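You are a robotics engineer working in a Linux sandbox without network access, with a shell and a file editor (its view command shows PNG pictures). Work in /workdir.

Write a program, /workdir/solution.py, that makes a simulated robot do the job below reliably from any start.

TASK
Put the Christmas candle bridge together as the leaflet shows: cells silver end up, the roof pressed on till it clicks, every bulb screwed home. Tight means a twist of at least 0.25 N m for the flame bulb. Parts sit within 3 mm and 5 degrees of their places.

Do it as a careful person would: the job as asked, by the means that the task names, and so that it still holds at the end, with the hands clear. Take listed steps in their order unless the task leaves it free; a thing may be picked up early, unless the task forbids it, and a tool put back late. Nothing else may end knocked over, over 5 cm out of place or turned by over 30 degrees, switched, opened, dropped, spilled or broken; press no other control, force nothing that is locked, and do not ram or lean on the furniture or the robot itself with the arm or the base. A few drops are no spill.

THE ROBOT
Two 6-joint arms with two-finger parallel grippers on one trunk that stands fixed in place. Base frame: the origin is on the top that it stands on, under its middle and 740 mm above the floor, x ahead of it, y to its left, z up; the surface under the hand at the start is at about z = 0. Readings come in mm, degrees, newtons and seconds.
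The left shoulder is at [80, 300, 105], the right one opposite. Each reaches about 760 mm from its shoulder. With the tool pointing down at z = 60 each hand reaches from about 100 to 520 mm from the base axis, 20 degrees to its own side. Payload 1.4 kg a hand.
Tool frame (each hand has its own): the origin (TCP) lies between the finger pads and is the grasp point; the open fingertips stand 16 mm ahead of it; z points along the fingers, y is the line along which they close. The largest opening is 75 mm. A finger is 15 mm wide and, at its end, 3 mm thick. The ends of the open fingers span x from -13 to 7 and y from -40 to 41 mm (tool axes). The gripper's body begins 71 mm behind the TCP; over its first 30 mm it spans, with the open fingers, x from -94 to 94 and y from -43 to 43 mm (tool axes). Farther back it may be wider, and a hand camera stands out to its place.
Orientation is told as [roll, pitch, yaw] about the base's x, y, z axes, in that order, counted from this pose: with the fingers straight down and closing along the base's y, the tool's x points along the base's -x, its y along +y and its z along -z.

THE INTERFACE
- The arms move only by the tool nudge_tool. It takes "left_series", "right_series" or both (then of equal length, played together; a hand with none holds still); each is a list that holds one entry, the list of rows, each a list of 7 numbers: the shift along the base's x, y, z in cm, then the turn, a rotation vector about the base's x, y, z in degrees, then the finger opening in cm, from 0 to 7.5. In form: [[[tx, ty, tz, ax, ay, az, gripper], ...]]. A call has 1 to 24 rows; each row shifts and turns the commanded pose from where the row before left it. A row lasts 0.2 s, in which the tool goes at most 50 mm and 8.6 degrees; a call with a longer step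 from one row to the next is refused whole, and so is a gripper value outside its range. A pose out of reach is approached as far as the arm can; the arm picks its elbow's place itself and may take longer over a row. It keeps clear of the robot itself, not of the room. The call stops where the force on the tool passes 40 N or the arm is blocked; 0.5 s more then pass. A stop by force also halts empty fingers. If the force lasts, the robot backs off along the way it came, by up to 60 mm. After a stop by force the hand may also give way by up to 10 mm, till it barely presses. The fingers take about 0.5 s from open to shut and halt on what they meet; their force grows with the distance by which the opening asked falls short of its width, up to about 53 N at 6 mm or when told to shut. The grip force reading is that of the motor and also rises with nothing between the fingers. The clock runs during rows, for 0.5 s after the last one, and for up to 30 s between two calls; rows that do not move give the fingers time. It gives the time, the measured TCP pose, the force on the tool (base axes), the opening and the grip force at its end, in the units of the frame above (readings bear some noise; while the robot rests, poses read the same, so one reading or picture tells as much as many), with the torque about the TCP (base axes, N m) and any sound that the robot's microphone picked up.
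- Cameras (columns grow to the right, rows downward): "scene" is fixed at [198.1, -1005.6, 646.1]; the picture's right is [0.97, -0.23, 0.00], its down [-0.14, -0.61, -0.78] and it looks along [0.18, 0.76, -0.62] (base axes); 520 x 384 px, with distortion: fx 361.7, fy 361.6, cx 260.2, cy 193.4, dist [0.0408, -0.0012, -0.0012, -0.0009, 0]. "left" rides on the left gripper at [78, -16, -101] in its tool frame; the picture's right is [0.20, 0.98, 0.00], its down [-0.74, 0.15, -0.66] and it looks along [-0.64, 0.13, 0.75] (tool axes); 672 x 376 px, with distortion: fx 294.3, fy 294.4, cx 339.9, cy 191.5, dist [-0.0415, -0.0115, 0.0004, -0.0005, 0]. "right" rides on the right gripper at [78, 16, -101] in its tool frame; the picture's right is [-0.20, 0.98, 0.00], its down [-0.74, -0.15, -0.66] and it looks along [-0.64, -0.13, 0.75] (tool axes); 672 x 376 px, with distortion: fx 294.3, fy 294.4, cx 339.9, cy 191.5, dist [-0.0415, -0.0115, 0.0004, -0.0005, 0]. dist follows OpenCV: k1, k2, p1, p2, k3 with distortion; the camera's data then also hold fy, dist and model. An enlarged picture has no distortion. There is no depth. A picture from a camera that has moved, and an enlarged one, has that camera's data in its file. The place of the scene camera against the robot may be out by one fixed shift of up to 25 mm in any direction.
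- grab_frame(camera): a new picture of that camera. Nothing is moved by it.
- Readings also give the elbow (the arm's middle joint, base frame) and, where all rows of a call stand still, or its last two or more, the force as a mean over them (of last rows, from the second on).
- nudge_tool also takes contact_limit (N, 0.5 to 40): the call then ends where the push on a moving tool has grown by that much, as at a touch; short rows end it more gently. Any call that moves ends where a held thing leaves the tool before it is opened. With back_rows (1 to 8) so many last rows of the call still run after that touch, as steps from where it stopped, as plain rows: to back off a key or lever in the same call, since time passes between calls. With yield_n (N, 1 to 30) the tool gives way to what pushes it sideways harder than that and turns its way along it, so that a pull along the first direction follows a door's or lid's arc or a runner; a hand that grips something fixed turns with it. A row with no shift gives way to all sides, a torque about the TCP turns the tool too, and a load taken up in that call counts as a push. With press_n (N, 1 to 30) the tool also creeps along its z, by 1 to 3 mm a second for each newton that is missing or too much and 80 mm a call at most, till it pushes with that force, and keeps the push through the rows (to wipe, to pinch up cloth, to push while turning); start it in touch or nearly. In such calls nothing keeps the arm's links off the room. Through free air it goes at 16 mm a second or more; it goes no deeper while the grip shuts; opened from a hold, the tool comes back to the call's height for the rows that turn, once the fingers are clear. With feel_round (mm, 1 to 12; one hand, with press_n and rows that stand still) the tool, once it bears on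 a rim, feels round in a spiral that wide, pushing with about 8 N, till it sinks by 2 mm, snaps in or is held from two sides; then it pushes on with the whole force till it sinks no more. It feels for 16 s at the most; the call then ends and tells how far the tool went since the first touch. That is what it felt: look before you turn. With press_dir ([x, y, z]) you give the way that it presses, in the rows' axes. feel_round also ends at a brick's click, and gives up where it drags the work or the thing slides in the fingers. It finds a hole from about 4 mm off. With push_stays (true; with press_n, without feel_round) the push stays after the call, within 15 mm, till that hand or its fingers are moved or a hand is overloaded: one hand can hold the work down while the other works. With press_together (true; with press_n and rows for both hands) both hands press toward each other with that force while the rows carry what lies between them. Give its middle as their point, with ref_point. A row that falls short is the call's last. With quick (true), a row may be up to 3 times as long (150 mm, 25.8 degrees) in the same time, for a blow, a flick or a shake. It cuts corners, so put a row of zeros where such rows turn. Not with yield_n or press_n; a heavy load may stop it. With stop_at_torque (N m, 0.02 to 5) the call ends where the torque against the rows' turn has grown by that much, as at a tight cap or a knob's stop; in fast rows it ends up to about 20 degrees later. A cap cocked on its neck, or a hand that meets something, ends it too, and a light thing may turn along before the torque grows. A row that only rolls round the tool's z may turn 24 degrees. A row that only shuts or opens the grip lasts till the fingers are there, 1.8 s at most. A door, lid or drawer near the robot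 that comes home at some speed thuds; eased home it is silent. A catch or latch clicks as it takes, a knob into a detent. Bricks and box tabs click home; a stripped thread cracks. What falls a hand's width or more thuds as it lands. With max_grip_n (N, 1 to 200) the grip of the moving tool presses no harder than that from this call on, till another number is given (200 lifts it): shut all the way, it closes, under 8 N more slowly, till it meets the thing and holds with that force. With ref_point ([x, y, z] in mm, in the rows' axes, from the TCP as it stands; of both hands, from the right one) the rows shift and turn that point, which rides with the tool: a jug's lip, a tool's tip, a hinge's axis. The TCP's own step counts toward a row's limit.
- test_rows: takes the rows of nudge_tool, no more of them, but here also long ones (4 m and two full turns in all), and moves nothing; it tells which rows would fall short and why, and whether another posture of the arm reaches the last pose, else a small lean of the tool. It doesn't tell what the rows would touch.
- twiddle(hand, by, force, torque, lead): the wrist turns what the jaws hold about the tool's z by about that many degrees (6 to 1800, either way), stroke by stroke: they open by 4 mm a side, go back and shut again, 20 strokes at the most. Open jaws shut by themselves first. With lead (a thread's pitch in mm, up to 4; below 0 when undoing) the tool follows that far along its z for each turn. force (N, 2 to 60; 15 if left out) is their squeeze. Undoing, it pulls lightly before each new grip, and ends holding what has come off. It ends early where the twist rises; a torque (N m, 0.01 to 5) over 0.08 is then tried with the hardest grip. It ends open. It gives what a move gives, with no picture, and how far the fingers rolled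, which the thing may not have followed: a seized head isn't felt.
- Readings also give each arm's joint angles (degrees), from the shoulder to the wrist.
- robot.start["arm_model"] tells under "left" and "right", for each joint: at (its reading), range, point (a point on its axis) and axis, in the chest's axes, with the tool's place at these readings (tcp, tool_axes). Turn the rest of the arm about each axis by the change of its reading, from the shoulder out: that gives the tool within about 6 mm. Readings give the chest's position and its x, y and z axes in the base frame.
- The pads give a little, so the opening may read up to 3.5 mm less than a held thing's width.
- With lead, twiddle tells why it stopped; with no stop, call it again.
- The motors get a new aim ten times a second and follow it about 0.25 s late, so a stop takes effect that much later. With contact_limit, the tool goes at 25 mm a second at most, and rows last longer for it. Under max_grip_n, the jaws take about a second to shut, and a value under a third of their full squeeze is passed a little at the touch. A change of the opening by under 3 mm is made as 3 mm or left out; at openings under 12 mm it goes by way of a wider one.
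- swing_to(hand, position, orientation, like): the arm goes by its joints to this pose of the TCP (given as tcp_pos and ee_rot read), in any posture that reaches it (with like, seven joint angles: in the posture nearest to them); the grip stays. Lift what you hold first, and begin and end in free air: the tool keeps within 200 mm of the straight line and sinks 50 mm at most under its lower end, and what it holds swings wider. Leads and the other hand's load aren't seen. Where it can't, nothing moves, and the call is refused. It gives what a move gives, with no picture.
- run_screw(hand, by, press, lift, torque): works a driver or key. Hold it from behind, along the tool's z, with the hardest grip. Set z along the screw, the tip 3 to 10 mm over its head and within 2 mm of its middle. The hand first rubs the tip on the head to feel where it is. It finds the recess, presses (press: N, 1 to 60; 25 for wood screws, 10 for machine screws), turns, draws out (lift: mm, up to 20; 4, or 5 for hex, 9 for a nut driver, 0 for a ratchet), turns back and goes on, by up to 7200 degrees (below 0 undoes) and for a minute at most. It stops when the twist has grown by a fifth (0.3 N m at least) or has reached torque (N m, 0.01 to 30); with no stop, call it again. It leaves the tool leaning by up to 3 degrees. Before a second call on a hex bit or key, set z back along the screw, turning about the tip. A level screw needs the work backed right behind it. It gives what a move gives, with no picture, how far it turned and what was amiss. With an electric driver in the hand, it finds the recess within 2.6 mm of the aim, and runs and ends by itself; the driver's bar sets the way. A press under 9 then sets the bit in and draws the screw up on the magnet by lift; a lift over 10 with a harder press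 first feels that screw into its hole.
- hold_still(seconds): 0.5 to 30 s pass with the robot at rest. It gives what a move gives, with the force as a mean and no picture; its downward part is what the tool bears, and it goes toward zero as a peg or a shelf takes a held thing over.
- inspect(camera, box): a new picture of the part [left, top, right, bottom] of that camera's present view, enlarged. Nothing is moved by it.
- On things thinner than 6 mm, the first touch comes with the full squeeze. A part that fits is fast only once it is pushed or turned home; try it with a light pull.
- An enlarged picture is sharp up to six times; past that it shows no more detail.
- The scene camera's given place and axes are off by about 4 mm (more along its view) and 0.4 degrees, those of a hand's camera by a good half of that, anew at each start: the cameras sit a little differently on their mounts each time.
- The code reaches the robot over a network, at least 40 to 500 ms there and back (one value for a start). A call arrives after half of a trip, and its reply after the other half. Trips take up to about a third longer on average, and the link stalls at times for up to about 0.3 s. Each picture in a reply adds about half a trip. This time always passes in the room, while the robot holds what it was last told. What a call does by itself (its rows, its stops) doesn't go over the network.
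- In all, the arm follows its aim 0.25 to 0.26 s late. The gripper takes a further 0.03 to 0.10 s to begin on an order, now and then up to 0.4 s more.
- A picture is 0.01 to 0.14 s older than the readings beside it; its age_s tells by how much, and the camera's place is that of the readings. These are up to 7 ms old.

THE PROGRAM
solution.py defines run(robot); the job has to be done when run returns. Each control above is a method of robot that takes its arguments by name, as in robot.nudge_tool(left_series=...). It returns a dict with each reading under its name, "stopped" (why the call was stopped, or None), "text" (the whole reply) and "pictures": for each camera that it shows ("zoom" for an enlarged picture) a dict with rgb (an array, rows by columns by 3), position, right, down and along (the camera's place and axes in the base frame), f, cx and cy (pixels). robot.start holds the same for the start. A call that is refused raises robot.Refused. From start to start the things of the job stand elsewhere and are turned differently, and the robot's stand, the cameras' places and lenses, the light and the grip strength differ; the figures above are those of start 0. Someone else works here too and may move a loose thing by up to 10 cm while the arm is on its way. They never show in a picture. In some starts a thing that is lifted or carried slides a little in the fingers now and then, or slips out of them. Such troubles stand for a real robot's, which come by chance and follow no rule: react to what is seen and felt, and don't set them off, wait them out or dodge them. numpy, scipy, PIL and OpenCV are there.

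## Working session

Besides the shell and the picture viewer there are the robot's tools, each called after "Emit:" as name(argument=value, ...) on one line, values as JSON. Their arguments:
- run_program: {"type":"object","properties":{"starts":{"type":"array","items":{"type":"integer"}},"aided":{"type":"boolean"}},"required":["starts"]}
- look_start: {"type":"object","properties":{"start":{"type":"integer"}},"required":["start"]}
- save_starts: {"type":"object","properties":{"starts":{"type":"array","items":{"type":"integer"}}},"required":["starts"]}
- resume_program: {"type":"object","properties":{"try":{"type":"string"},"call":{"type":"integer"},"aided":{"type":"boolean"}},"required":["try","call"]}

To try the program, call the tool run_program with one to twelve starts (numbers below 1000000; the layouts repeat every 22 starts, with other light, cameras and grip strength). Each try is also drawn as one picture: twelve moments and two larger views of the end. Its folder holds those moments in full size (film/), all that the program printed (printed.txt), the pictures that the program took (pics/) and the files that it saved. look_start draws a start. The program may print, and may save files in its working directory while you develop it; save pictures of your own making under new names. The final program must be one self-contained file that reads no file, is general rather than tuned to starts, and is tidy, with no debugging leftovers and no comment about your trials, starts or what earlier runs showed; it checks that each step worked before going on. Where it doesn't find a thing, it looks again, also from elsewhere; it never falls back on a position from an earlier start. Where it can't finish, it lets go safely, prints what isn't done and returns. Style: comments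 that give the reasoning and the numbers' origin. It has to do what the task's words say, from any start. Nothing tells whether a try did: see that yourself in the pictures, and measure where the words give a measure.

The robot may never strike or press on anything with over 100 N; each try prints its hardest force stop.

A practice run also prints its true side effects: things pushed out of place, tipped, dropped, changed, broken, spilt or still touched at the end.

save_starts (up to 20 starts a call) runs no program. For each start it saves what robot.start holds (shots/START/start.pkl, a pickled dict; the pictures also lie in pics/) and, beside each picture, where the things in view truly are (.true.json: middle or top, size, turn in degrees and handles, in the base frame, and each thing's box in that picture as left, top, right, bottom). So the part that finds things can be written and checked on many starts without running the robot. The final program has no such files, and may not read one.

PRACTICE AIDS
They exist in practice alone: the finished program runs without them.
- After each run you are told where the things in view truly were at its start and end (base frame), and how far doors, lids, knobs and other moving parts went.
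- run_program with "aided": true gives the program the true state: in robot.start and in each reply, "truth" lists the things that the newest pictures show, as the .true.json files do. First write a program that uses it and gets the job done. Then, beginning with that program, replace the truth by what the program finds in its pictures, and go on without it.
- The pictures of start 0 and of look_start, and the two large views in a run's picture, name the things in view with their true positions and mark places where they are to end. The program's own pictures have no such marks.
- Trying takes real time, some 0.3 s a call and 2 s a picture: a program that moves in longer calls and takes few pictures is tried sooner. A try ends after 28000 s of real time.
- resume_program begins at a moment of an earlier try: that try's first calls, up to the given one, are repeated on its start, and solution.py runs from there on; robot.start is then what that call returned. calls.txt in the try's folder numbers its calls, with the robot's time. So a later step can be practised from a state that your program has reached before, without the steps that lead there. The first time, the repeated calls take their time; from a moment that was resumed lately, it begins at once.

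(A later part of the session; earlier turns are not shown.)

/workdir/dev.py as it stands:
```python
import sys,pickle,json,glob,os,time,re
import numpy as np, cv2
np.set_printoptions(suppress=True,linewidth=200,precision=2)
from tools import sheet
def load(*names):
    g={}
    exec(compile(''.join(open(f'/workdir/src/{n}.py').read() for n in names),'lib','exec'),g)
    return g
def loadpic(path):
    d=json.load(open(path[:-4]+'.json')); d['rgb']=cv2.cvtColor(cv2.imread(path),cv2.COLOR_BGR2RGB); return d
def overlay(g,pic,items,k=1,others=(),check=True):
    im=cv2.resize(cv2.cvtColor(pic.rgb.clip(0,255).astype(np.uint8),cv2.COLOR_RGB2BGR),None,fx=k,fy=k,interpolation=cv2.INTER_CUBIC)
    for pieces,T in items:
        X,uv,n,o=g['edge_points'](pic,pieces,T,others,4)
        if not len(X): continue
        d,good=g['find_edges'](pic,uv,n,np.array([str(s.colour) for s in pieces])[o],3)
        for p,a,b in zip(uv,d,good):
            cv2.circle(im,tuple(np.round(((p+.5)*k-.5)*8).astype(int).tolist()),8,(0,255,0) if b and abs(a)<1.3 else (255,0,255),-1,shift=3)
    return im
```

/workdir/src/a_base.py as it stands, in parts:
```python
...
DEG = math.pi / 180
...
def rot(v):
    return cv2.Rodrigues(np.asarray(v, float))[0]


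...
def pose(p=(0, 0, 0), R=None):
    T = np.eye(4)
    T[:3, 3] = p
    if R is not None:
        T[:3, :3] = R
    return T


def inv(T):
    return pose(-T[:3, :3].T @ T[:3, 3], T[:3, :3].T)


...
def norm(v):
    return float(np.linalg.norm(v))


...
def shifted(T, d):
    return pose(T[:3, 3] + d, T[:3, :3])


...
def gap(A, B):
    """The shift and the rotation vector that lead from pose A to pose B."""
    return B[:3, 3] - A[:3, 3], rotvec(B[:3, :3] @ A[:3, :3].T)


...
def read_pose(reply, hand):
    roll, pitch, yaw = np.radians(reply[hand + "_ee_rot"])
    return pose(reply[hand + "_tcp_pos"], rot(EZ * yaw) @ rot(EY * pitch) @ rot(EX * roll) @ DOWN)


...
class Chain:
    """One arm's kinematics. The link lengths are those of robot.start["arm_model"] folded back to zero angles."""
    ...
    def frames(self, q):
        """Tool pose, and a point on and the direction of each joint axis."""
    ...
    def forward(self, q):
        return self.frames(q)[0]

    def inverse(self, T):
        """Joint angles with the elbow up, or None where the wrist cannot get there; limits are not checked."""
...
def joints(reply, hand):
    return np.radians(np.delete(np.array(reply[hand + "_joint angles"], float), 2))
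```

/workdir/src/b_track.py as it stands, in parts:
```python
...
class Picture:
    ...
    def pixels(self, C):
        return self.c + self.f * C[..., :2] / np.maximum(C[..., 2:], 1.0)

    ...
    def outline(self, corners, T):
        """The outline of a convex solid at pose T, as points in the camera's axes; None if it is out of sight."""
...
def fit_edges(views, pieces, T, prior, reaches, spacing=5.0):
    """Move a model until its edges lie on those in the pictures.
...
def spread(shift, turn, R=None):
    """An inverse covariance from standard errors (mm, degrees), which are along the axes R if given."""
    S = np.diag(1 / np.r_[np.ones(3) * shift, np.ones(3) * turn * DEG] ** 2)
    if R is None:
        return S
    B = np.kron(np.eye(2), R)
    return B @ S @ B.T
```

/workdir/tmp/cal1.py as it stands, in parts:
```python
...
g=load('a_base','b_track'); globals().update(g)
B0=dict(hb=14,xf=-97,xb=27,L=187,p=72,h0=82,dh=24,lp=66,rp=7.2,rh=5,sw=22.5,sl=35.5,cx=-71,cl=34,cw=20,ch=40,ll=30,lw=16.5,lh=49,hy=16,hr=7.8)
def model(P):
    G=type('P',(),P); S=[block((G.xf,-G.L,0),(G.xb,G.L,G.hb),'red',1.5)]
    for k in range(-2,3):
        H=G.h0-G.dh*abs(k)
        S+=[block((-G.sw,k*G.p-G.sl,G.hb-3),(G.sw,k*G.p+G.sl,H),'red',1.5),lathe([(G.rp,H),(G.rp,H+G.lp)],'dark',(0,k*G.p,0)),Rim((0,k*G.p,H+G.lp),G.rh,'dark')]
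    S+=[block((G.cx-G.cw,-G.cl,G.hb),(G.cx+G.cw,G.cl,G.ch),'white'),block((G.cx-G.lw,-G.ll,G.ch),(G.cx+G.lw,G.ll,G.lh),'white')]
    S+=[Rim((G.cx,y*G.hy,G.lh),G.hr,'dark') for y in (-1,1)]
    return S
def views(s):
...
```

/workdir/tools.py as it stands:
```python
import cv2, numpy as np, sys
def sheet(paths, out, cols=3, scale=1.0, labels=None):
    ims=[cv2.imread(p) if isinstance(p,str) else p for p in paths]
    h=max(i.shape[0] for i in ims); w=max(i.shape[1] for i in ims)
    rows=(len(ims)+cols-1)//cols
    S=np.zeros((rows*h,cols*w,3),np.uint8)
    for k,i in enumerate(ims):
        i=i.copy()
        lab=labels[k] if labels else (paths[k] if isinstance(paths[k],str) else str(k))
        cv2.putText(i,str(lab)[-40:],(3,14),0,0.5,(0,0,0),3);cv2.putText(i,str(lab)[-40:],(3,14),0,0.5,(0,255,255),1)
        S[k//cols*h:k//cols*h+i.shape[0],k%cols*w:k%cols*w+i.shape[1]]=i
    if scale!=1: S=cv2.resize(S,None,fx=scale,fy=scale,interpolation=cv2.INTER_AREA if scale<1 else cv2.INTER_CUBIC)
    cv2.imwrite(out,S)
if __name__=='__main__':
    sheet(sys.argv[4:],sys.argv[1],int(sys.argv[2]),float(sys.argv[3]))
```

```bash
cd /workdir; cat > shapefit.py <<'E'
from dev import *
def targets(g,p,S,T,others=(),reach=3,sp=3):
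    X,uv,n,o=g['edge_points'](p,S,T,others,sp)
    if not len(X): return uv,o
    d,good=g['find_edges'](p,uv,n,np.array([str(s.colour) for s in S])[o],reach)
    return (uv+d[:,None]*n)[good],o[good]
def resid(p,S,T,tg,o):
    r=np.zeros(len(tg))
    for k in np.unique(o):
        C=p.outline(S[k].corners,T)
        if C is None: continue
        u=p.pixels(C); s=np.roll(u,-1,0)-u; L=np.linalg.norm(s,axis=1); ok=L>1e-3; n=np.c_[s[ok,1],-s[ok,0]]/L[ok,None]
        r[o==k]=(tg[o==k]@n.T-(u[ok]*n).sum(1)).max(1)
    return r
def bundle(g,model,P,free,V,iters=4,scale=0.6,reach=3,sp=3):
    """V: list of dict(P=pic,fit=T,prior=6x6 (optional),others)"""
    P=dict(P); pose,rot,gap=g['pose'],g['rot'],g['gap']
    for it in range(iters):
        S=model(P); Sd=[model({**P,k:P[k]+0.05}) for k in free]
        H=np.eye(len(free))*1e-3; b=np.zeros(len(free)); keep=[]; rr=[]
        for l in V:
            p,T=l['P'],l['fit']; l.setdefault('T0',T); tg,o=targets(g,p,S,T,l.get('others',()),reach,sp)
            if len(tg)<10: continue
            r=resid(p,S,T,tg,o); rr.append(r)
            A=np.array([(resid(p,s,T,tg,o)-r)/0.05 for s in Sd]).T
            E=np.diag([.05]*3+[3e-4]*3)
            B=np.array([(resid(p,S,pose(T[:3,3]+e[:3],rot(e[3:])@T[:3,:3]),tg,o)-r)/e.sum() for e in E]).T
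            w=1/(1+(r/scale)**2)**2/0.16/(1+len(r)/40); pr=l.get('prior',np.diag([1e-3]*3+[10.]*3)); away=np.concatenate(gap(l['T0'],T))*('prior' in l)
            Bi=np.linalg.inv((B*w[:,None]).T@B+pr); AB=(A*w[:,None]).T@B; gb=B.T@(w*r)+pr@away
            H+=(A*w[:,None]).T@A-AB@Bi@AB.T; b+=A.T@(w*r)-AB@Bi@gb; keep.append((l,Bi,AB,gb))
        x=-np.linalg.solve(H,b)*1.3
        for k,v in zip(free,x): P[k]+=v
        for l,Bi,AB,gb in keep:
            e=-Bi@(gb+AB.T@x); T=l['fit']; l['fit']=pose(T[:3,3]+e[:3],rot(e[3:])@T[:3,:3])
        rr=np.concatenate(rr)
    print('med',np.median(abs(rr)).round(3),' '.join(f'{k}={P[k]:.2f}({s:.2f})' for k,s in zip(free,np.sqrt(np.diag(np.linalg.inv(H))))))
    return P
E
cat > tmp/cal2.py <<'E'
from cal1 import *
from shapefit import *
for s in (6,7,16):
    D,L=views(s)
    for l,(T,sh) in zip(L,pickle.load(open(f'tmp/fit{s}.pkl','rb'))): l['fit']=T; l['share']=sh
    V=[l for l in L if l['share']>0.7 and l['tag']=='view'][::2 if s!=7 else 1]
    P=bundle(g,model,B0,[k for k in B0 if k!='p'],V,7)
    if s==7: sheet([overlay(g,l['P'],[(model(P),l['fit'])],2)[:450] for l in (V[3],V[12],V[20])],'tmp/a.png',1)
E
./py tmp/cal2.py
```

```text
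med 0.19 hb=17.11(0.26) xf=-96.85(0.16) xb=28.92(0.28) L=188.86(0.14) h0=86.94(0.26) dh=23.91(0.07) lp=65.80(0.13) rp=6.92(0.03) rh=5.52(0.06) sw=23.34(0.10) sl=35.31(0.12) cx=-69.94(0.12) cl=33.86(0.10) cw=20.85(0.07) ch=44.23(0.45) ll=30.31(0.16) lw=17.70(0.13) lh=50.74(0.25) hy=15.97(0.09) hr=7.42(0.06)
med 0.162 hb=17.96(0.22) xf=-96.59(0.21) xb=29.13(0.66) L=188.65(0.19) h0=87.94(0.29) dh=23.97(0.06) lp=65.70(0.12) rp=6.93(0.02) rh=5.67(0.07) sw=23.15(0.12) sl=35.34(0.08) cx=-70.07(0.15) cl=34.01(0.07) cw=20.84(0.11) ch=45.19(0.36) ll=30.54(0.14) lw=17.57(0.11) lh=51.55(0.21) hy=15.99(0.08) hr=7.50(0.06)
med 0.191 hb=16.81(0.25) xf=-97.21(0.16) xb=29.28(0.26) L=188.96(0.13) h0=86.74(0.26) dh=23.95(0.07) lp=65.91(0.14) rp=6.95(0.03) rh=5.43(0.06) sw=23.33(0.11) sl=35.32(0.11) cx=-69.98(0.12) cl=33.76(0.11) cw=20.84(0.09) ch=42.81(0.58) ll=30.43(0.17) lw=17.54(0.15) lh=50.59(0.23) hy=15.94(0.10) hr=7.48(0.07)
```

View /workdir/tmp/a.png

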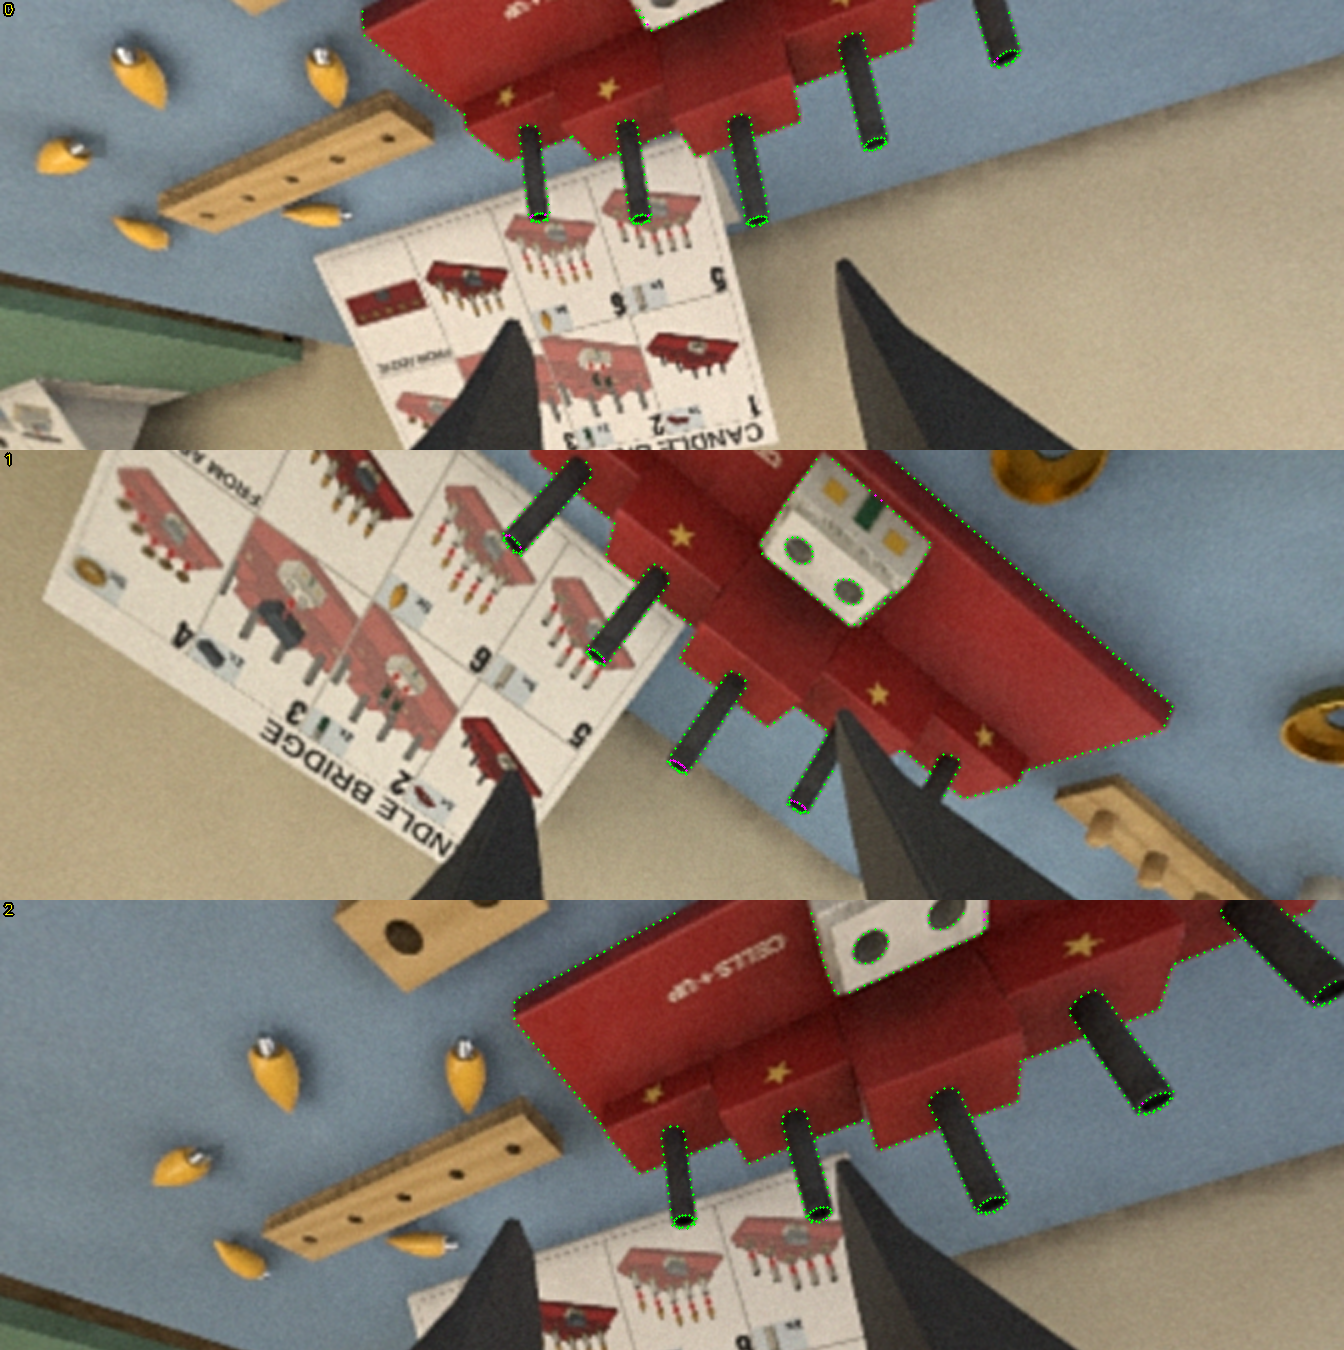

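```bash
cd /workdir; cat > tmp/cal3.py <<'E'
from cal1 import *
B1=dict(hb=16,xf=-96.8,xb=29.1,L=188.8,p=72,h0=86,dh=24,lp=65.9,rp=6.95,rh=5.5,sw=23.3,sl=35.3,cx=-70,cl=33.9,cw=20.85,ch=43,ll=30.4,lw=17.55,lh=49.9,hy=16,hr=7.48)
def mount(h):
    s=1 if h=='right' else -1
    R=np.array([[-0.203*s,-0.7386,-0.6429],[0.9792,-0.1531*s,-0.1333*s],[0,-0.6565,0.7543]]); u,_,v=np.linalg.svd(R)
    return pose([78.2,16.2*s,-100.17 if s>0 else -101.14],u@v)
if __name__=='__main__':
  out={}
  S=model(B1)
  for s in (6,7,16):
    D,L=views(s); o=[]
    for l,(T,sh) in zip(L,pickle.load(open(f'tmp/fit{s}.pkl','rb'))):
        if sh<0.7: continue
        f=fit_edges([(l['P'],[])],S,T,spread(30,6),(3,3,3),4); h=l['hand']; st=D['start']
        off=(read_pose(st,h)@mount(h))[:3,3]-st['pictures'][h]['position']
        Tr=shifted(l['P'].given,off)@inv(mount(h)); q=Chain(st,h).inverse(Tr)
        o.append(dict(hand=h,tag=l['tag'],q=q,q0=joints(l['r'],h),rel=inv(l['P'].T)@f.T,info=f.info,fit=f.T,Tr=Tr,force=l['r'][h+'_ft_force'],torque=l['r'][h+'_ft_torque']))
    out[s]=(D['start'],o)
  pickle.dump(out,open('tmp/obs.pkl','wb'))
  st,o=out[6]
  for l in o[:26]+o[-10:]:
    h=l['hand']; T=pose([408.9,-38.5,0])@inv(l['rel'])@inv(mount(h)); d,w=gap(l['Tr'],T)
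    print(h[0],l['tag'][0],np.degrees(l['q']).round(),np.degrees(Chain(st,h).inverse(T)-l['q']).round(1),d.round(1),np.degrees(w).round(1))
E
./py tmp/cal3.py
```

```text
l v [ 34. -41. 119.  51.  88. -57.] [-1.4 -2.6  0.4  1.5 -0.2 -3.7] [-4.9 11.4  4.2] [ 1.9 -2.2 -1. ]
l s [ 33. -40. 119.  50.  87. -58.] [-1.  -2.7  0.4  1.5  0.1 -3.7] [-5.5 10.7  4.9] [ 2.  -2.4 -1.2]
l s [ 35. -42. 119.  50.  88. -58.] [-1.5 -2.7  0.5  1.4 -0.3 -3.8] [-4.8 11.5  4.6] [ 1.8 -2.4 -1.1]
l s [ 32. -42. 119.  50.  87. -59.] [-1.3 -2.6  0.3  1.6 -0.1 -3.8] [-5.3 11.   5.3] [ 2.  -2.4 -1.1]
l s [ 35. -40. 119.  50.  88. -58.] [-1.2 -2.7  0.7  1.2 -0.1 -3.8] [-4.2 10.9  3.8] [ 1.9 -2.4 -1.2]
l v [ 17. -19. 106.  62.  50.  73.] [-1.7 -2.3  2.   0.2  0.1 -5. ] [-5.6 10.6 -5.3] [ 1.  -3.8 -1.5]
l v [ 29.   3.  65.  81.  81. -58.] [-0.7 -3.1  3.7 -1.7  0.5 -3.3] [-2.4  9.6  1.2] [ 1.1 -2.4 -1.8]
l v [35. 11. 58. 83. 57. 93.] [-0.2 -3.3  4.6 -2.   1.6 -3.3] [-5.4  9.3 -5.4] [ 0.8 -3.6 -1.5]
l v [ 11.  -1.  76.  82.  52. -81.] [-1.5 -1.8  2.  -0.   0.2 -4.5] [-1.8  9.7 -0.3] [ 1.1 -2.8 -1.7]
l v [ 42. -29. 112.  63.  89. -77.] [-0.5 -2.3  1.3  0.3  0.3 -3.5] [-2.4  7.3  1.9] [ 1.2 -2.  -2.1]
l v [ 46. -30. 113.  52.  93.  -5.] [-0.1 -2.7  1.8 -0.   0.9 -3.6] [-1.9 10.4 -0. ] [ 1.7 -2.8 -1.7]
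l s [ 45. -30. 113.  51.  93.  -5.] [ 0.5 -2.9  1.9 -0.1  1.4 -3. ] [-3.6  9.5 -0.1] [ 1.6 -2.8 -1.6]
l s [ 47. -31. 114.  51.  93.  -4.] [ 0.1 -2.7  1.8  0.   1.1 -3.2] [-2.4 10.2  0.1] [ 1.6 -2.8 -1.5]
l s [ 45. -31. 114.  51.  93.  -5.] [ 0.2 -2.7  1.8 -0.1  1.1 -3.2] [-2.5  9.3 -0.2] [ 1.6 -2.8 -1.6]
l s [ 47. -30. 113.  51.  93.  -4.] [-0.  -2.7  1.9 -0.2  1.  -3.3] [-1.9 10.3 -0.5] [ 1.6 -2.7 -1.5]
l v [ 53.   1.  78.  67.  97. -94.] [ 0.6 -2.6  3.5 -1.6  1.4 -2.5] [-4.3  5.4  0.8] [ 1.2 -2.3 -1.8]
l v [ 42.  -4.  90.  68.  79. -83.] [ 0.1 -2.5  2.9 -1.3  1.4 -3.2] [-1.5  6.2  0.2] [ 1.  -2.9 -2.3]
l v [ 32. -18. 101.  68.  65. -47.] [-0.8 -2.1  1.6  0.   0.7 -4.1] [-0.2  8.8 -0.3] [ 0.9 -3.2 -2.1]
l v [ 35. -18. 108.  42.  70.  98.] [-0.5 -3.   2.8 -0.6  1.  -3.7] [-6.3 10.6 -4.2] [ 1.5 -3.6 -1. ]
l v [48. -0. 86. 58. 90. 80.] [ 0.5 -3.1  4.1 -2.1  1.7 -3. ] [-5.1  9.2 -4.1] [ 1.3 -3.1 -1.8]
l v [ 50. -13.  96.  52. 105. -96.] [ 1.  -2.7  2.8 -0.9  1.6 -2.6] [-7.4  5.1  2.1] [ 1.8 -2.3 -1.7]
l s [ 49. -12.  96.  52. 105. -97.] [ 0.9 -2.9  2.9 -0.9  1.5 -2.8] [-7.5  5.7  2.3] [ 1.9 -2.3 -1.8]
l s [ 51. -13.  96.  52. 105. -96.] [ 0.9 -2.6  2.6 -0.8  1.8 -2.8] [-6.3  6.3  2.4] [ 2.  -2.4 -1.5]
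l s [ 49. -13.  97.  52. 105. -97.] [ 0.9 -2.8  2.8 -0.9  1.6 -2.8] [-7.2  5.7  2.1] [ 1.9 -2.3 -1.7]
l s [ 51. -12.  96.  52. 106. -96.] [ 0.7 -2.8  2.9 -0.9  1.6 -2.8] [-6.3  7.2  2.3] [ 1.9 -2.4 -1.5]
l v [43. 20. 63. 70. 78. 85.] [ 0.4 -3.2  5.  -2.6  1.8 -3.1] [-5.8  8.4 -4.3] [ 1.2 -3.1 -2.3]
r v [ 50. -23. 100.  72. 101.  27.] [-2.8  1.5  1.2  1.3 -2.  -2.6] [  1.4  -9.3 -14.5] [-3.   3.4  0.4]
r v [ 19.   2.  80.  71.  82. -96.] [-0.2  3.8 -2.9  4.2 -1.2  0.3] [ -1.4   1.8 -15.1] [-0.5  5.3  0. ]
r s [ 19.   3.  79.  71.  82. -96.] [-0.1  3.8 -2.8  4.1 -1.2  0.1] [ -1.6   2.6 -15.2] [-0.6  5.2  0.3]
r s [ 19.   1.  81.  71.  82. -96.] [-0.3  4.  -2.9  4.2 -1.2  0. ] [ -0.7   1.4 -15.6] [-0.7  5.4  0.2]
r s [ 20.   2.  80.  71.  82. -96.] [-0.4  3.8 -2.8  4.1 -1.3 -0. ] [ -0.9   0.6 -15.2] [-0.6  5.2  0.1]
r s [ 18.   2.  80.  71.  82. -97.] [-0.1  3.8 -2.7  4.  -1.2  0.1] [ -1.6   2.7 -15.6] [-0.5  5.3  0.3]
r v [ -5. -38. 114.  61.  49.  64.] [ 3.   1.   2.5 -0.9  0.9  3.2] [ -0.2   9.1 -15.3] [1.2 4.6 0.6]
r v [ 44. -31.  97.  81. 102.  30.] [-3.9  1.1  1.9  0.9 -3.  -3.2] [  0.2  -7.3 -14.7] [-2.3  3.9  0.3]
r v [ 37. -44. 124.  48.  78.  31.] [-2.8  2.7  1.4  1.4 -3.  -1.9] [  1.6  -4.  -21.4] [-2.4  4.4  0.7]
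r v [ 36.  -8.  87.  85.  88. -79.] [-1.6  3.  -1.1  3.  -1.7 -1.7] [ -0.6  -4.  -10.7] [-1.8  4.6  0.4]
```

```bash
cd /workdir; cat > tmp/cal4.py <<'E'
from cal3 import *
OBS=pickle.load(open('tmp/obs.pkl','rb'))
def grav(ch,q):
    T,P,A=ch.frames(q)
    com=[(P[1]+P[2])/2,(P[2]+P[3])/2,(P[3]+P[4])/2,P[4],P[4]+70*T[:3,2]+5*T[:3,0]]; m=[1.2,1.0,0.45,0.35,0.7]
    return np.array([sum(np.cross(c-P[j],[0,0,-9.81*mm])@A[j] for c,mm in list(zip(com,m))[max(j-1,0):])/1000 for j in range(6)])
def tw(v): return pose(v[:3],rot(np.array(v[3:])*DEG))
GR=dict(base=6,off=6,tool=6,grav=4,scale=6,sin=12,back=6,len=0,world=3)
def predict(ch,l,P):
    q=l['q']; z=lambda k:P.get(k,np.zeros(GR[k]))
    dq=z('off')+np.r_[0,z('grav'),0]*l['tau']+z('scale')*(q-l['qm'])+z('sin')[:6]*np.sin(q)+z('sin')[6:]*np.cos(q)+z('back')*l['dirn']
    F=pose(ch.foot)
    return F@tw(z('base'))@inv(F)@ch.forward(q+dq*DEG)@tw(z('tool'))
def run(s,h,groups,show=False,xy=None):
    st,o=OBS[s]; ch=Chain(st,h); o=[l for l in o if l['hand']==h]
    if not o: return
    prev=o[0]['q']
    for l in o:
        l['tau']=grav(ch,l['q']); l['qm']=np.radians([0,25,73,82,90,0]); l['dirn']=np.tanh((l['q']-prev)/(0.5*DEG)); prev=l['q']
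    if not show: o=[l for l in o]
    B=pose([*{6:(408.9,-38.5),7:(409,-330),16:(409,-50)}[s],0]); M=mount(h)
    def unpack(x):
        P={};i=0
        for k in groups: P[k]=x[i:i+GR[k]]; i+=GR[k]
        return P
    def errs(x):
        P=unpack(x); w=P.get('world',[0,0,0]); BB=B@tw([w[0],w[1],0,0,0,w[2]]); E=[]
        for l in o:
            d,w=gap(predict(ch,l,P),BB@inv(l['rel'])@inv(M)); E.append(np.r_[d,w/DEG])
        return np.array(E)
    r=least_squares(lambda x:np.r_[(errs(x)*[1,1,1,4,4,4]).ravel(),x*0.03],np.zeros(sum(GR[k] for k in groups)),loss='soft_l1',max_nfev=15)
    E=errs(r.x); print(s,h,groups,'mad',(1.48*np.median(abs(E),0)).round(2))
    if show: print('   ',{k:v.round(2).tolist() for k,v in unpack(r.x).items()})
    return o,E
if __name__=='__main__':
  for s,h in ((6,'left'),(7,'right')):
    for G in (['world','off'],['world','off','tool'],['world','off','grav'],['base','tool'],['base','off','tool'],['base','off','tool','grav'],['base','off','tool','grav','back'],['base','off','tool','grav','scale'],['base','off','tool','grav','sin','back']):
        run(s,h,G,'grav' in G)
E
./py tmp/cal4.py
```

```text
6 left ['world', 'off'] mad [1.53 0.84 1.15 0.19 0.29 0.19]
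6 left ['world', 'off', 'tool'] mad [1.22 0.88 1.04 0.22 0.24 0.2 ]
6 left ['world', 'off', 'grav'] mad [1.29 0.77 0.99 0.21 0.29 0.19]
    {'world': [2.23, -17.43, -1.31], 'off': [1.28, 0.01, 0.04, -1.81, 1.06, -3.16], 'grav': [0.04, 0.08, 0.37, 0.06]}
6 left ['base', 'tool'] mad [0.84 1.32 1.44 0.18 0.26 0.25]
6 left ['base', 'off', 'tool'] mad [0.91 0.95 0.94 0.15 0.19 0.23]
6 left ['base', 'off', 'tool', 'grav'] mad [0.95 0.91 0.79 0.11 0.18 0.2 ]
    {'base': [-5.15, 9.69, -7.74, 0.04, -1.01, -0.09], 'off': [0.07, 0.6, -1.7, -0.29, 0.73, -1.82], 'tool': [-0.32, 1.4, -1.25, 0.14, -0.05, 0.75], 'grav': [0.04, 0.14, 0.32, 0.51]}
6 left ['base', 'off', 'tool', 'grav', 'back'] mad [0.78 0.72 0.82 0.09 0.16 0.12]
    {'base': [-5.27, 9.75, -7.17, -0.12, -1.22, -0.08], 'off': [0.08, 0.79, -1.4, -0.41, 0.71, -1.84], 'tool': [-0.28, 1.44, -0.91, 0.14, -0.07, 0.72], 'grav': [0.05, 0.1, 0.4, 0.72], 'back': [-0.14, -0.03, 0.01, -0.05, -0.1, -0.15]}
6 left ['base', 'off', 'tool', 'grav', 'scale'] mad [0.89 0.82 0.78 0.12 0.18 0.16]
    {'base': [-5.7, 10.0, -8.93, -0.24, -1.35, -0.11], 'off': [0.11, 5.08, -5.0, 0.39, 0.62, -1.89], 'tool': [-0.37, 1.51, 0.49, 0.14, -0.09, 0.75], 'grav': [-0.41, 0.6, 0.42, -0.7], 'scale': [-0.18, 3.41, 0.2, 0.38, -0.84, -0.1]}
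6 left ['base', 'off', 'tool', 'grav', 'sin', 'back'] mad [0.74 0.68 0.67 0.12 0.14 0.09]
    {'base': [-5.29, 10.21, -8.42, -0.13, -1.32, -0.22], 'off': [0.23, 2.51, -4.4, 1.36, 0.37, -1.9], 'tool': [-0.45, 1.55, 0.29, 0.14, -0.12, 0.7], 'grav': [-0.32, 0.47, 0.47, -1.8], 'sin': [-0.11, 2.86, 0.38, -0.96, 0.29, -0.09, -0.32, 0.46, -0.25, -0.95, 1.14, 0.06], 'back': [-0.14, -0.02, -0.01, -0.06, -0.13, -0.11]}
7 right ['world', 'off'] mad [2.   1.47 1.41 0.62 0.39 0.22]
7 right ['world', 'off', 'tool'] mad [1.23 0.54 0.93 0.3  0.18 0.28]
7 right ['world', 'off', 'grav'] mad [1.25 1.31 1.27 0.68 0.19 0.21]
    {'world': [-5.49, -12.2, -6.6], 'off': [-6.47, -1.07, 1.22, -0.38, 1.0, -1.55], 'grav': [0.14, 0.01, 1.28, 0.76]}
7 right ['base', 'tool'] mad [2.03 2.05 1.44 0.7  0.54 0.26]
7 right ['base', 'off', 'tool'] mad [0.66 0.63 0.64 0.13 0.15 0.24]
7 right ['base', 'off', 'tool', 'grav'] mad [0.68 0.57 0.66 0.12 0.13 0.23]
    {'base': [7.15, -27.59, -8.59, 0.18, -1.03, 0.02], 'off': [0.01, 0.08, -1.19, 1.81, 0.98, -0.74], 'tool': [-1.06, 0.26, -3.33, 0.08, -0.48, -0.93], 'grav': [0.08, 0.21, 0.2, 0.9]}
7 right ['base', 'off', 'tool', 'grav', 'back'] mad [0.65 0.46 0.51 0.09 0.14 0.18]
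    {'base': [7.23, -27.79, -8.11, 0.17, -1.22, 0.04], 'off': [0.01, 0.19, -1.11, 1.74, 0.97, -0.71], 'tool': [-1.04, 0.26, -3.02, 0.07, -0.45, -0.93], 'grav': [0.09, 0.21, 0.26, 1.21], 'back': [-0.13, -0.03, -0.05, -0.06, -0.09, -0.18]}
7 right ['base', 'off', 'tool', 'grav', 'scale'] mad [0.58 0.73 0.93 0.14 0.15 0.13]
    {'base': [5.8, -25.32, -3.86, 0.51, -1.41, -0.13], 'off': [-0.09, -0.32, 0.7, 1.18, 1.15, -1.06], 'tool': [-1.36, 0.05, -0.18, 0.11, -0.45, -0.98], 'grav': [0.17, -0.03, 0.54, -1.25], 'scale': [-0.18, -0.39, -0.03, -0.16, -1.41, -0.13]}
7 right ['base', 'off', 'tool', 'grav', 'sin', 'back'] mad [0.8  0.88 0.63 0.11 0.16 0.17]
    {'base': [6.69, -30.82, -5.11, -0.19, -1.56, -0.05], 'off': [0.01, -1.5, -1.88, 0.45, 1.22, -0.36], 'tool': [-1.11, 0.73, -2.11, -0.06, -0.46, -0.8], 'grav': [0.16, 0.18, 0.55, -1.23], 'sin': [-0.17, -1.15, 1.61, 0.63, -0.29, -0.1, 0.53, 1.41, -0.44, 0.29, 1.51, 0.05], 'back': [-0.12, -0.04, -0.05, -0.02, -0.08, -0.15]}
```

```bash
cd /workdir; cat > tmp/cal5.py <<'E'
from cal4 import *
for s,h in ((6,'left'),(6,'right'),(7,'right'),(16,'left'),(16,'right')):
    o,E=run(s,h,['base','off','tool','grav','back'],True)
for l,e in list(zip(o,E))[:24]: print(l['tag'],np.degrees(l['q']).round(),e, l['tau'], np.sqrt(np.diag(np.linalg.inv(l['info'])))[3:]/DEG)
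E
./py tmp/cal5.py
```

```text
6 left ['base', 'off', 'tool', 'grav', 'back'] mad [0.78 0.72 0.82 0.09 0.16 0.12]
    {'base': [-5.27, 9.75, -7.17, -0.12, -1.22, -0.08], 'off': [0.08, 0.79, -1.4, -0.41, 0.71, -1.84], 'tool': [-0.28, 1.44, -0.91, 0.14, -0.07, 0.72], 'grav': [0.05, 0.1, 0.4, 0.72], 'back': [-0.14, -0.03, 0.01, -0.05, -0.1, -0.15]}
6 right ['base', 'off', 'tool', 'grav', 'back'] mad [0.68 0.42 0.54 0.12 0.17 0.16]
    {'base': [20.75, 8.11, -10.57, 0.45, -0.78, 0.09], 'off': [0.1, -0.12, -0.98, 5.68, -0.82, -0.15], 'tool': [1.0, -0.67, -1.51, -0.13, -0.22, 0.37], 'grav': [0.07, 0.17, 0.01, 1.37], 'back': [-0.14, -0.02, 0.01, -0.05, -0.11, -0.15]}
7 right ['base', 'off', 'tool', 'grav', 'back'] mad [0.65 0.46 0.51 0.09 0.14 0.18]
    {'base': [7.23, -27.79, -8.11, 0.17, -1.22, 0.04], 'off': [0.01, 0.19, -1.11, 1.74, 0.97, -0.71], 'tool': [-1.04, 0.26, -3.02, 0.07, -0.45, -0.93], 'grav': [0.09, 0.21, 0.26, 1.21], 'back': [-0.13, -0.03, -0.05, -0.06, -0.09, -0.18]}
16 left ['base', 'off', 'tool', 'grav', 'back'] mad [1.8  1.25 1.64 0.21 0.31 0.23]
    {'base': [12.57, -57.71, -3.56, -1.07, -1.93, 0.81], 'off': [-0.95, -0.63, 5.48, 1.28, -3.85, -2.26], 'tool': [-1.22, 0.21, 0.28, -0.26, 0.27, 2.14], 'grav': [0.16, -0.58, 1.39, 3.94], 'back': [-0.18, -0.06, -0.0, -0.02, -0.18, -0.13]}
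16 right ['base', 'off', 'tool', 'grav', 'back'] mad [1.31 1.75 1.87 0.12 0.33 0.29]
    {'base': [-8.3, -58.29, -8.48, -1.03, -1.51, 0.35], 'off': [0.32, 0.12, 0.8, -3.46, -0.88, 1.98], 'tool': [-3.69, -0.5, -7.21, -0.21, -0.37, 2.32], 'grav': [0.1, -0.1, 0.22, -0.63], 'back': [-0.19, -0.02, -0.04, 0.08, -0.14, -0.07]}
view [ 1.  3. 72. 80. 49. 81.] [-0.2  -0.    0.24 -0.1  -0.45 -0.26] [ 0.    5.36  4.87  0.52  0.31 -0.02] [0.26 0.21 0.11]
small [ 1.  5. 71. 80. 49. 81.] [-0.57 -0.33  1.37  0.05 -0.55 -0.26] [ 0.    5.5   4.87  0.52  0.31 -0.02] [0.27 0.23 0.11]
small [ 2.  3. 73. 80. 49. 82.] [-0.3   0.32  0.66 -0.03 -0.34 -0.21] [ 0.    5.28  4.87  0.52  0.31 -0.02] [0.26 0.22 0.11]
small [ 2.  3. 72. 80. 49. 83.] [-0.04  1.23  1.07  0.01 -0.34 -0.13] [ 0.    5.33  4.87  0.52  0.31 -0.02] [0.28 0.23 0.11]
small [ 1.  4. 72. 81. 49. 82.] [-0.58  0.2   0.89  0.09 -0.52 -0.19] [ 0.    5.37  4.85  0.51  0.31 -0.02] [0.26 0.22 0.11]
view [  1. -47. 140.  37.  52.  52.] [ 1.47  4.66  0.77 -0.16 -0.14 -0.2 ] [ 0.   -0.06  5.83  0.97  0.2  -0.03] [0.22 0.33 0.23]
view [22. -8. 79. 78. 81. 85.] [ 1.43 -0.5   2.03  0.22 -0.06  0.13] [ 0.    3.81  4.88  0.7   0.09 -0.02] [0.21 0.27 0.16]
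view [ 26. -20. 109.  76.  84.  14.] [-1.58  1.51 -0.4  -0.01  0.37  0.42] [ 0.    2.41  5.11  0.33  0.05 -0.01] [0.11 0.25 0.11]
view [ 42. -49. 121.  58. 101.  31.] [ 0.57  1.48  3.61 -0.02  0.29 -0.42] [ 0.   -0.75  5.28  1.05 -0.05 -0.01] [0.16 0.43 0.28]
view [ 28. -38. 116.  63.  87.   8.] [-0.37  2.19  1.26 -0.19  0.22 -0.47] [ 0.    0.43  5.33  0.84  0.02 -0.  ] [0.11 0.24 0.14]
view [ 15. -43. 124.  65.  75.  39.] [ 1.38  2.58 -0.08 -0.02  0.14  0.11] [ 0.   -0.14  5.31  0.74  0.12 -0.02] [0.17 0.33 0.17]
small [ 14. -42. 124.  65.  75.  39.] [ 0.62  1.97  0.7   0.07 -0.16  0.11] [ 0.   -0.03  5.32  0.72  0.12 -0.02] [0.17 0.33 0.17]
small [ 15. -44. 124.  66.  75.  39.] [ 0.91  3.02  1.17 -0.02 -0.14  0.16] [ 0.   -0.25  5.29  0.74  0.12 -0.02] [0.17 0.31 0.17]
small [ 17. -43. 124.  66.  75.  41.] [ 0.16  2.45  1.11 -0.05 -0.18  0.09] [ 0.   -0.13  5.3   0.72  0.12 -0.02] [0.17 0.3  0.17]
small [ 13. -43. 124.  66.  74.  38.] [ 1.24  2.42  0.75 -0.04 -0.07  0.  ] [ 0.   -0.17  5.29  0.72  0.13 -0.02] [0.18 0.34 0.18]
view [ -2. -11.  90.  80.  47.  85.] [ 1.48  1.71  0.59  0.1  -0.13 -0.13] [ 0.    3.48  4.95  0.45  0.33 -0.01] [0.26 0.23 0.14]
view [ 39. -34. 110.  66. 102. -30.] [-0.06 -0.11 -1.02 -0.16  0.32 -0.02] [ 0.    0.79  5.23  0.83 -0.09  0.02] [0.15 0.25 0.2 ]
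view [  8. -19.  95.  78.  66.  28.] [ 0.33  1.24  0.37  0.01  0.08 -0.04] [ 0.    2.27  4.94  0.57  0.19 -0.02] [0.18 0.32 0.17]
view [ 15. -43. 129.  53.  56.  12.] [ 0.11  4.8   2.02 -0.36  0.25 -0.13] [ 0.    0.13  5.56  0.83  0.21 -0.02] [0.14 0.26 0.13]
view [ 62. -48. 121.  72. 117. -18.] [ 1.75  0.23  0.42  0.78 -0.57  0.43] [ 0.   -0.98  5.01  0.75 -0.18  0.02] [0.17 0.31 0.18]
small [ 59. -48. 121.  71. 116. -21.] [ 2.4  -0.58  0.14  0.68 -0.47  0.36] [ 0.   -0.97  5.01  0.76 -0.18  0.02] [0.17 0.3  0.17]
small [ 65. -48. 121.  73. 118. -16.] [ 2.04  0.04  1.15  0.74 -0.38  0.26] [ 0.   -1.04  4.96  0.72 -0.2   0.02] [0.18 0.3  0.18]
small [ 63. -47. 121.  73. 119. -17.] [ 2.85 -0.53  1.23  0.57 -0.54  0.26] [ 0.   -0.91  5.    0.72 -0.2   0.02] [0.18 0.3  0.18]
small [ 61. -49. 121.  73. 117. -19.] [ 2.59  0.18  0.81  0.7  -0.36  0.42] [ 0.   -1.11  4.96  0.75 -0.19  0.02] [0.18 0.31 0.18]
```

```bash
cd /workdir; cat > tmp/cal6.py <<'E'
from cal4 import *
GR.update(rng=1,len=5,lat=4)
def run2(s,h,groups,show=True):
    st,o=OBS[s]; ch=Chain(st,h); o=[l for l in o if l['hand']==h]
    prev=o[0]['q']
    for l in o:
        l['tau']=grav(ch,l['q']); l['qm']=np.radians([0,25,73,82,90,0]); l['dirn']=np.tanh((l['q']-prev)/(0.5*DEG)); prev=l['q']
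        l['W']=np.linalg.cholesky(np.linalg.inv(np.linalg.inv(l['info'])+np.diag([.3**2]*3+[(.03*DEG)**2]*3))).T
    B=pose([*{6:(408.9,-38.5),7:(409,-305),16:(409,0)}[s],0]); M=mount(h)
    def unpack(x):
        P={};i=0
        for k in groups: P[k]=x[i:i+GR[k]]; i+=GR[k]
        return P
    def errs(x):
        P=unpack(x); E=[]; d=P.get('len',np.zeros(5))
        ch.SHOULDER,ch.UPPER,ch.FORE,ch.WRIST=20+d[0],264+d[1],(-60+d[2],245+d[3]),74+d[4]
        for l in o:
            rel=l['rel'].copy(); rel[2,3]*=1+P.get('rng',[0])[0]/100
            E.append(np.concatenate(gap(B,predict(ch,l,P)@M@rel)))
        return np.array(E)
    r=least_squares(lambda x:np.r_[np.concatenate([l['W']@e for l,e in zip(o,errs(x))]),x*0.05],np.zeros(sum(GR[k] for k in groups)),loss='soft_l1',max_nfev=12)
    E=errs(r.x); print(s,h,groups[3:],'cost %.0f'%r.cost,'mad',(1.48*np.median(abs(E),0)*[1,1,1,57,57,57]).round(2))
    if show: print('   ',{k:v.round(2).tolist() for k,v in unpack(r.x).items()})
    return o,E
if __name__=='__main__':
  for s,h in ((6,'left'),(7,'right'),(16,'left'),(16,'right')):
    b=['base','off','tool']
    for e in ([],['back'],['back','grav'],['back','grav','rng'],['back','grav','len'],['back','grav','sin']):
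        run2(s,h,b+e,e==['back','grav','rng'])
E
./py tmp/cal6.py
```

```text
6 left [] cost 287 mad [1.2  1.09 0.69 0.13 0.23 0.22]
6 left ['back'] cost 460 mad [1.17 1.41 1.74 0.18 0.36 0.17]
6 left ['back', 'grav'] cost 369 mad [0.88 1.09 1.02 0.23 0.61 0.14]
6 left ['back', 'grav', 'rng'] cost 377 mad [0.88 1.18 1.   0.25 0.63 0.16]
    {'base': [-1.11, 1.74, -0.9, -0.43, -0.59, 0.1], 'off': [-0.11, -1.22, 0.74, -0.8, 0.71, -1.95], 'tool': [-0.67, 0.94, -0.87, -0.0, -0.11, 1.22], 'back': [-0.12, -0.03, -0.01, -0.04, -0.1, -0.15], 'grav': [0.16, 0.12, 0.38, 2.14], 'rng': [-0.33]}
6 left ['back', 'grav', 'len'] cost 343 mad [0.74 1.05 0.93 0.19 0.52 0.14]
6 left ['back', 'grav', 'sin'] cost 407 mad [1.11 1.04 1.2  0.26 0.56 0.2 ]
7 right [] cost 332 mad [0.67 0.87 0.54 0.12 0.13 0.26]
7 right ['back'] cost 273 mad [0.75 0.64 0.45 0.11 0.12 0.18]
7 right ['back', 'grav'] cost 379 mad [1.25 1.18 1.06 0.12 0.27 0.22]
7 right ['back', 'grav', 'rng'] cost 267 mad [0.7  0.67 0.81 0.11 0.11 0.18]
    {'base': [2.64, -2.28, -0.36, 0.07, -1.09, -0.01], 'off': [-0.01, 0.12, 0.73, 0.63, 0.93, -0.73], 'tool': [-0.03, 0.24, 0.37, 0.02, -0.41, -0.91], 'back': [-0.13, 0.0, -0.01, -0.06, -0.07, -0.16], 'grav': [0.1, 0.0, 0.7, 1.25], 'rng': [0.69]}
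7 right ['back', 'grav', 'len'] cost 325 mad [0.78 1.04 0.83 0.12 0.21 0.21]
7 right ['back', 'grav', 'sin'] cost 167 mad [0.37 0.51 0.53 0.1  0.14 0.15]
16 left [] cost 272 mad [0.71 0.95 0.48 0.12 0.18 0.24]
16 left ['back'] cost 190 mad [0.58 0.63 0.49 0.13 0.17 0.16]
16 left ['back', 'grav'] cost 321 mad [1.09 0.98 0.66 0.23 0.19 0.14]
16 left ['back', 'grav', 'rng'] cost 324 mad [1.09 0.95 0.68 0.23 0.18 0.14]
    {'base': [1.43, 0.77, 0.06, 0.2, -0.6, 0.84], 'off': [-0.85, 1.34, 0.8, 1.53, -3.34, -2.14], 'tool': [-0.14, -0.02, -0.11, -0.18, -0.15, 2.16], 'back': [-0.15, -0.08, -0.05, -0.05, -0.12, -0.04], 'grav': [-0.01, -0.09, 0.14, 0.22], 'rng': [0.17]}
16 left ['back', 'grav', 'len'] cost 306 mad [0.89 0.69 0.71 0.21 0.18 0.13]
16 left ['back', 'grav', 'sin'] cost 617 mad [1.14 1.62 1.71 0.21 0.49 0.28]
16 right [] cost 483 mad [1.17 1.27 1.48 0.2  0.21 0.19]
16 right ['back'] cost 412 mad [1.18 0.88 1.38 0.14 0.17 0.16]
16 right ['back', 'grav'] cost 1147 mad [3.38 3.18 3.13 0.46 1.73 0.98]
16 right ['back', 'grav', 'rng'] cost 716 mad [1.66 1.48 2.09 0.4  0.98 0.5 ]
    {'base': [-1.35, -0.32, -0.51, -0.28, -0.45, 0.29], 'off': [0.29, -1.11, -0.16, -1.71, -0.4, 1.82], 'tool': [-0.71, 0.3, -0.81, -0.25, -1.04, 1.59], 'back': [-0.12, -0.02, 0.0, -0.06, -0.1, -0.1], 'grav': [0.33, 0.03, 0.38, 2.03], 'rng': [-0.37]}
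16 right ['back', 'grav', 'len'] cost 1144 mad [3.56 2.76 2.59 0.43 1.72 1.  ]
16 right ['back', 'grav', 'sin'] cost 534 mad [0.95 0.98 1.69 0.45 0.59 0.49]
```

```bash
cd /workdir; python3 - <<'E'
s=open('tmp/cal6.py').read()
a=s.index("    r=least_squares("); b=s.index("    E=errs(r.x)")
s=s[:a]+'''    n=sum(GR[k] for k in groups); x=np.zeros(n); W=np.array([l['W'] for l in o]); F=lambda x:np.einsum('nij,nj->ni',W,errs(x)).ravel()
    pw=np.concatenate([np.full(GR[k],dict(grav=4,sin=1,back=4,len=.3,scale=1).get(k,0.1)) for k in groups])**2
    if 'base' in groups: pw[:2]=1e-4
    for it in range(3):
        f=F(x); J=np.array([(F(x+0.01*e)-f)/0.01 for e in np.eye(n)]).T; dx=np.zeros(n)
        for k in range(6):
            w=1/np.sqrt(1+(f+J@dx)**2/4) if it else np.ones(len(f)); dx=-np.linalg.solve((J*w[:,None]).T@J+np.diag(pw),J.T@(w*f)+pw*x)
        x+=dx
    r=type('R',(),dict(x=x,cost=np.sum(4*(np.sqrt(1+F(x)**2/4)-1))))
'''+s[b:]
open('tmp/cal6.py','w').write(s)
E
./py tmp/cal6.py
```

```text
6 left [] cost 401 mad [1.12 1.13 0.7  0.13 0.24 0.22]
6 left ['back'] cost 220 mad [0.5  0.89 0.56 0.13 0.14 0.14]
6 left ['back', 'grav'] cost 200 mad [0.57 0.81 0.56 0.11 0.19 0.12]
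6 left ['back', 'grav', 'rng'] cost 200 mad [0.57 0.8  0.57 0.11 0.19 0.11]
    {'base': [-5.03, 8.33, -8.71, -0.21, -1.19, 0.03], 'off': [0.03, 1.01, -1.97, 0.1, 0.63, -1.86], 'tool': [0.49, 1.2, -2.58, 0.07, -0.12, 0.9], 'back': [-0.14, -0.02, -0.01, -0.06, -0.11, -0.14], 'grav': [0.03, 0.16, 0.08, 0.65], 'rng': [0.23]}
6 left ['back', 'grav', 'len'] cost 196 mad [0.49 0.69 0.47 0.11 0.15 0.11]
6 left ['back', 'grav', 'sin'] cost 166 mad [0.56 0.62 0.39 0.1  0.16 0.11]
7 right [] cost 487 mad [0.69 0.87 0.63 0.12 0.13 0.26]
7 right ['back'] cost 389 mad [0.82 0.62 0.56 0.11 0.11 0.19]
7 right ['back', 'grav'] cost 309 mad [0.47 0.55 0.69 0.1  0.16 0.19]
7 right ['back', 'grav', 'rng'] cost 309 mad [0.54 0.55 0.66 0.11 0.17 0.18]
    {'base': [7.28, -2.98, -3.21, 0.08, -0.98, 0.05], 'off': [0.05, -0.46, 1.35, 0.72, 0.95, -0.77], 'tool': [-2.01, 0.05, -1.97, 0.06, -0.48, -0.8], 'back': [-0.11, -0.03, -0.03, -0.06, -0.08, -0.16], 'grav': [0.19, -0.02, 0.47, 0.85], 'rng': [-0.43]}
7 right ['back', 'grav', 'len'] cost 284 mad [0.53 0.53 0.6  0.09 0.09 0.2 ]
7 right ['back', 'grav', 'sin'] cost 219 mad [0.43 0.52 0.56 0.1  0.11 0.14]
16 left [] cost 388 mad [0.69 0.93 0.47 0.12 0.18 0.24]
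16 left ['back'] cost 258 mad [0.55 0.69 0.46 0.15 0.16 0.17]
16 left ['back', 'grav'] cost 239 mad [0.63 0.7  0.47 0.14 0.16 0.14]
16 left ['back', 'grav', 'rng'] cost 234 mad [0.5  0.57 0.57 0.14 0.18 0.14]
    {'base': [9.52, 0.93, -6.18, 0.23, -1.23, 0.57], 'off': [-0.51, 0.72, 0.63, 2.07, -3.54, -1.85], 'tool': [0.4, -0.6, -4.24, -0.15, -0.1, 1.74], 'back': [-0.16, -0.04, -0.02, -0.04, -0.1, -0.04], 'grav': [0.03, -0.04, 0.11, 0.66], 'rng': [0.55]}
16 left ['back', 'grav', 'len'] cost 223 mad [0.53 0.63 0.47 0.14 0.18 0.15]
16 left ['back', 'grav', 'sin'] cost 209 mad [0.59 0.56 0.51 0.14 0.18 0.14]
16 right [] cost 756 mad [1.17 1.28 1.37 0.23 0.25 0.19]
16 right ['back'] cost 637 mad [1.23 0.85 1.4  0.19 0.2  0.17]
16 right ['back', 'grav'] cost 458 mad [0.88 0.61 1.64 0.17 0.28 0.15]
16 right ['back', 'grav', 'rng'] cost 457 mad [0.81 0.69 1.69 0.19 0.3  0.15]
    {'base': [-12.31, -5.06, 0.53, -0.14, -1.16, 0.17], 'off': [0.17, -0.42, 1.26, -3.96, -0.37, 2.07], 'tool': [-1.61, 0.89, -1.38, -0.2, -0.3, 1.38], 'back': [-0.14, 0.0, 0.0, -0.02, -0.12, -0.06], 'grav': [0.24, -0.06, 0.86, 0.8], 'rng': [0.59]}
16 right ['back', 'grav', 'len'] cost 445 mad [0.74 0.67 1.64 0.17 0.31 0.15]
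16 right ['back', 'grav', 'sin'] cost 264 mad [0.68 0.55 0.78 0.16 0.16 0.18]
```

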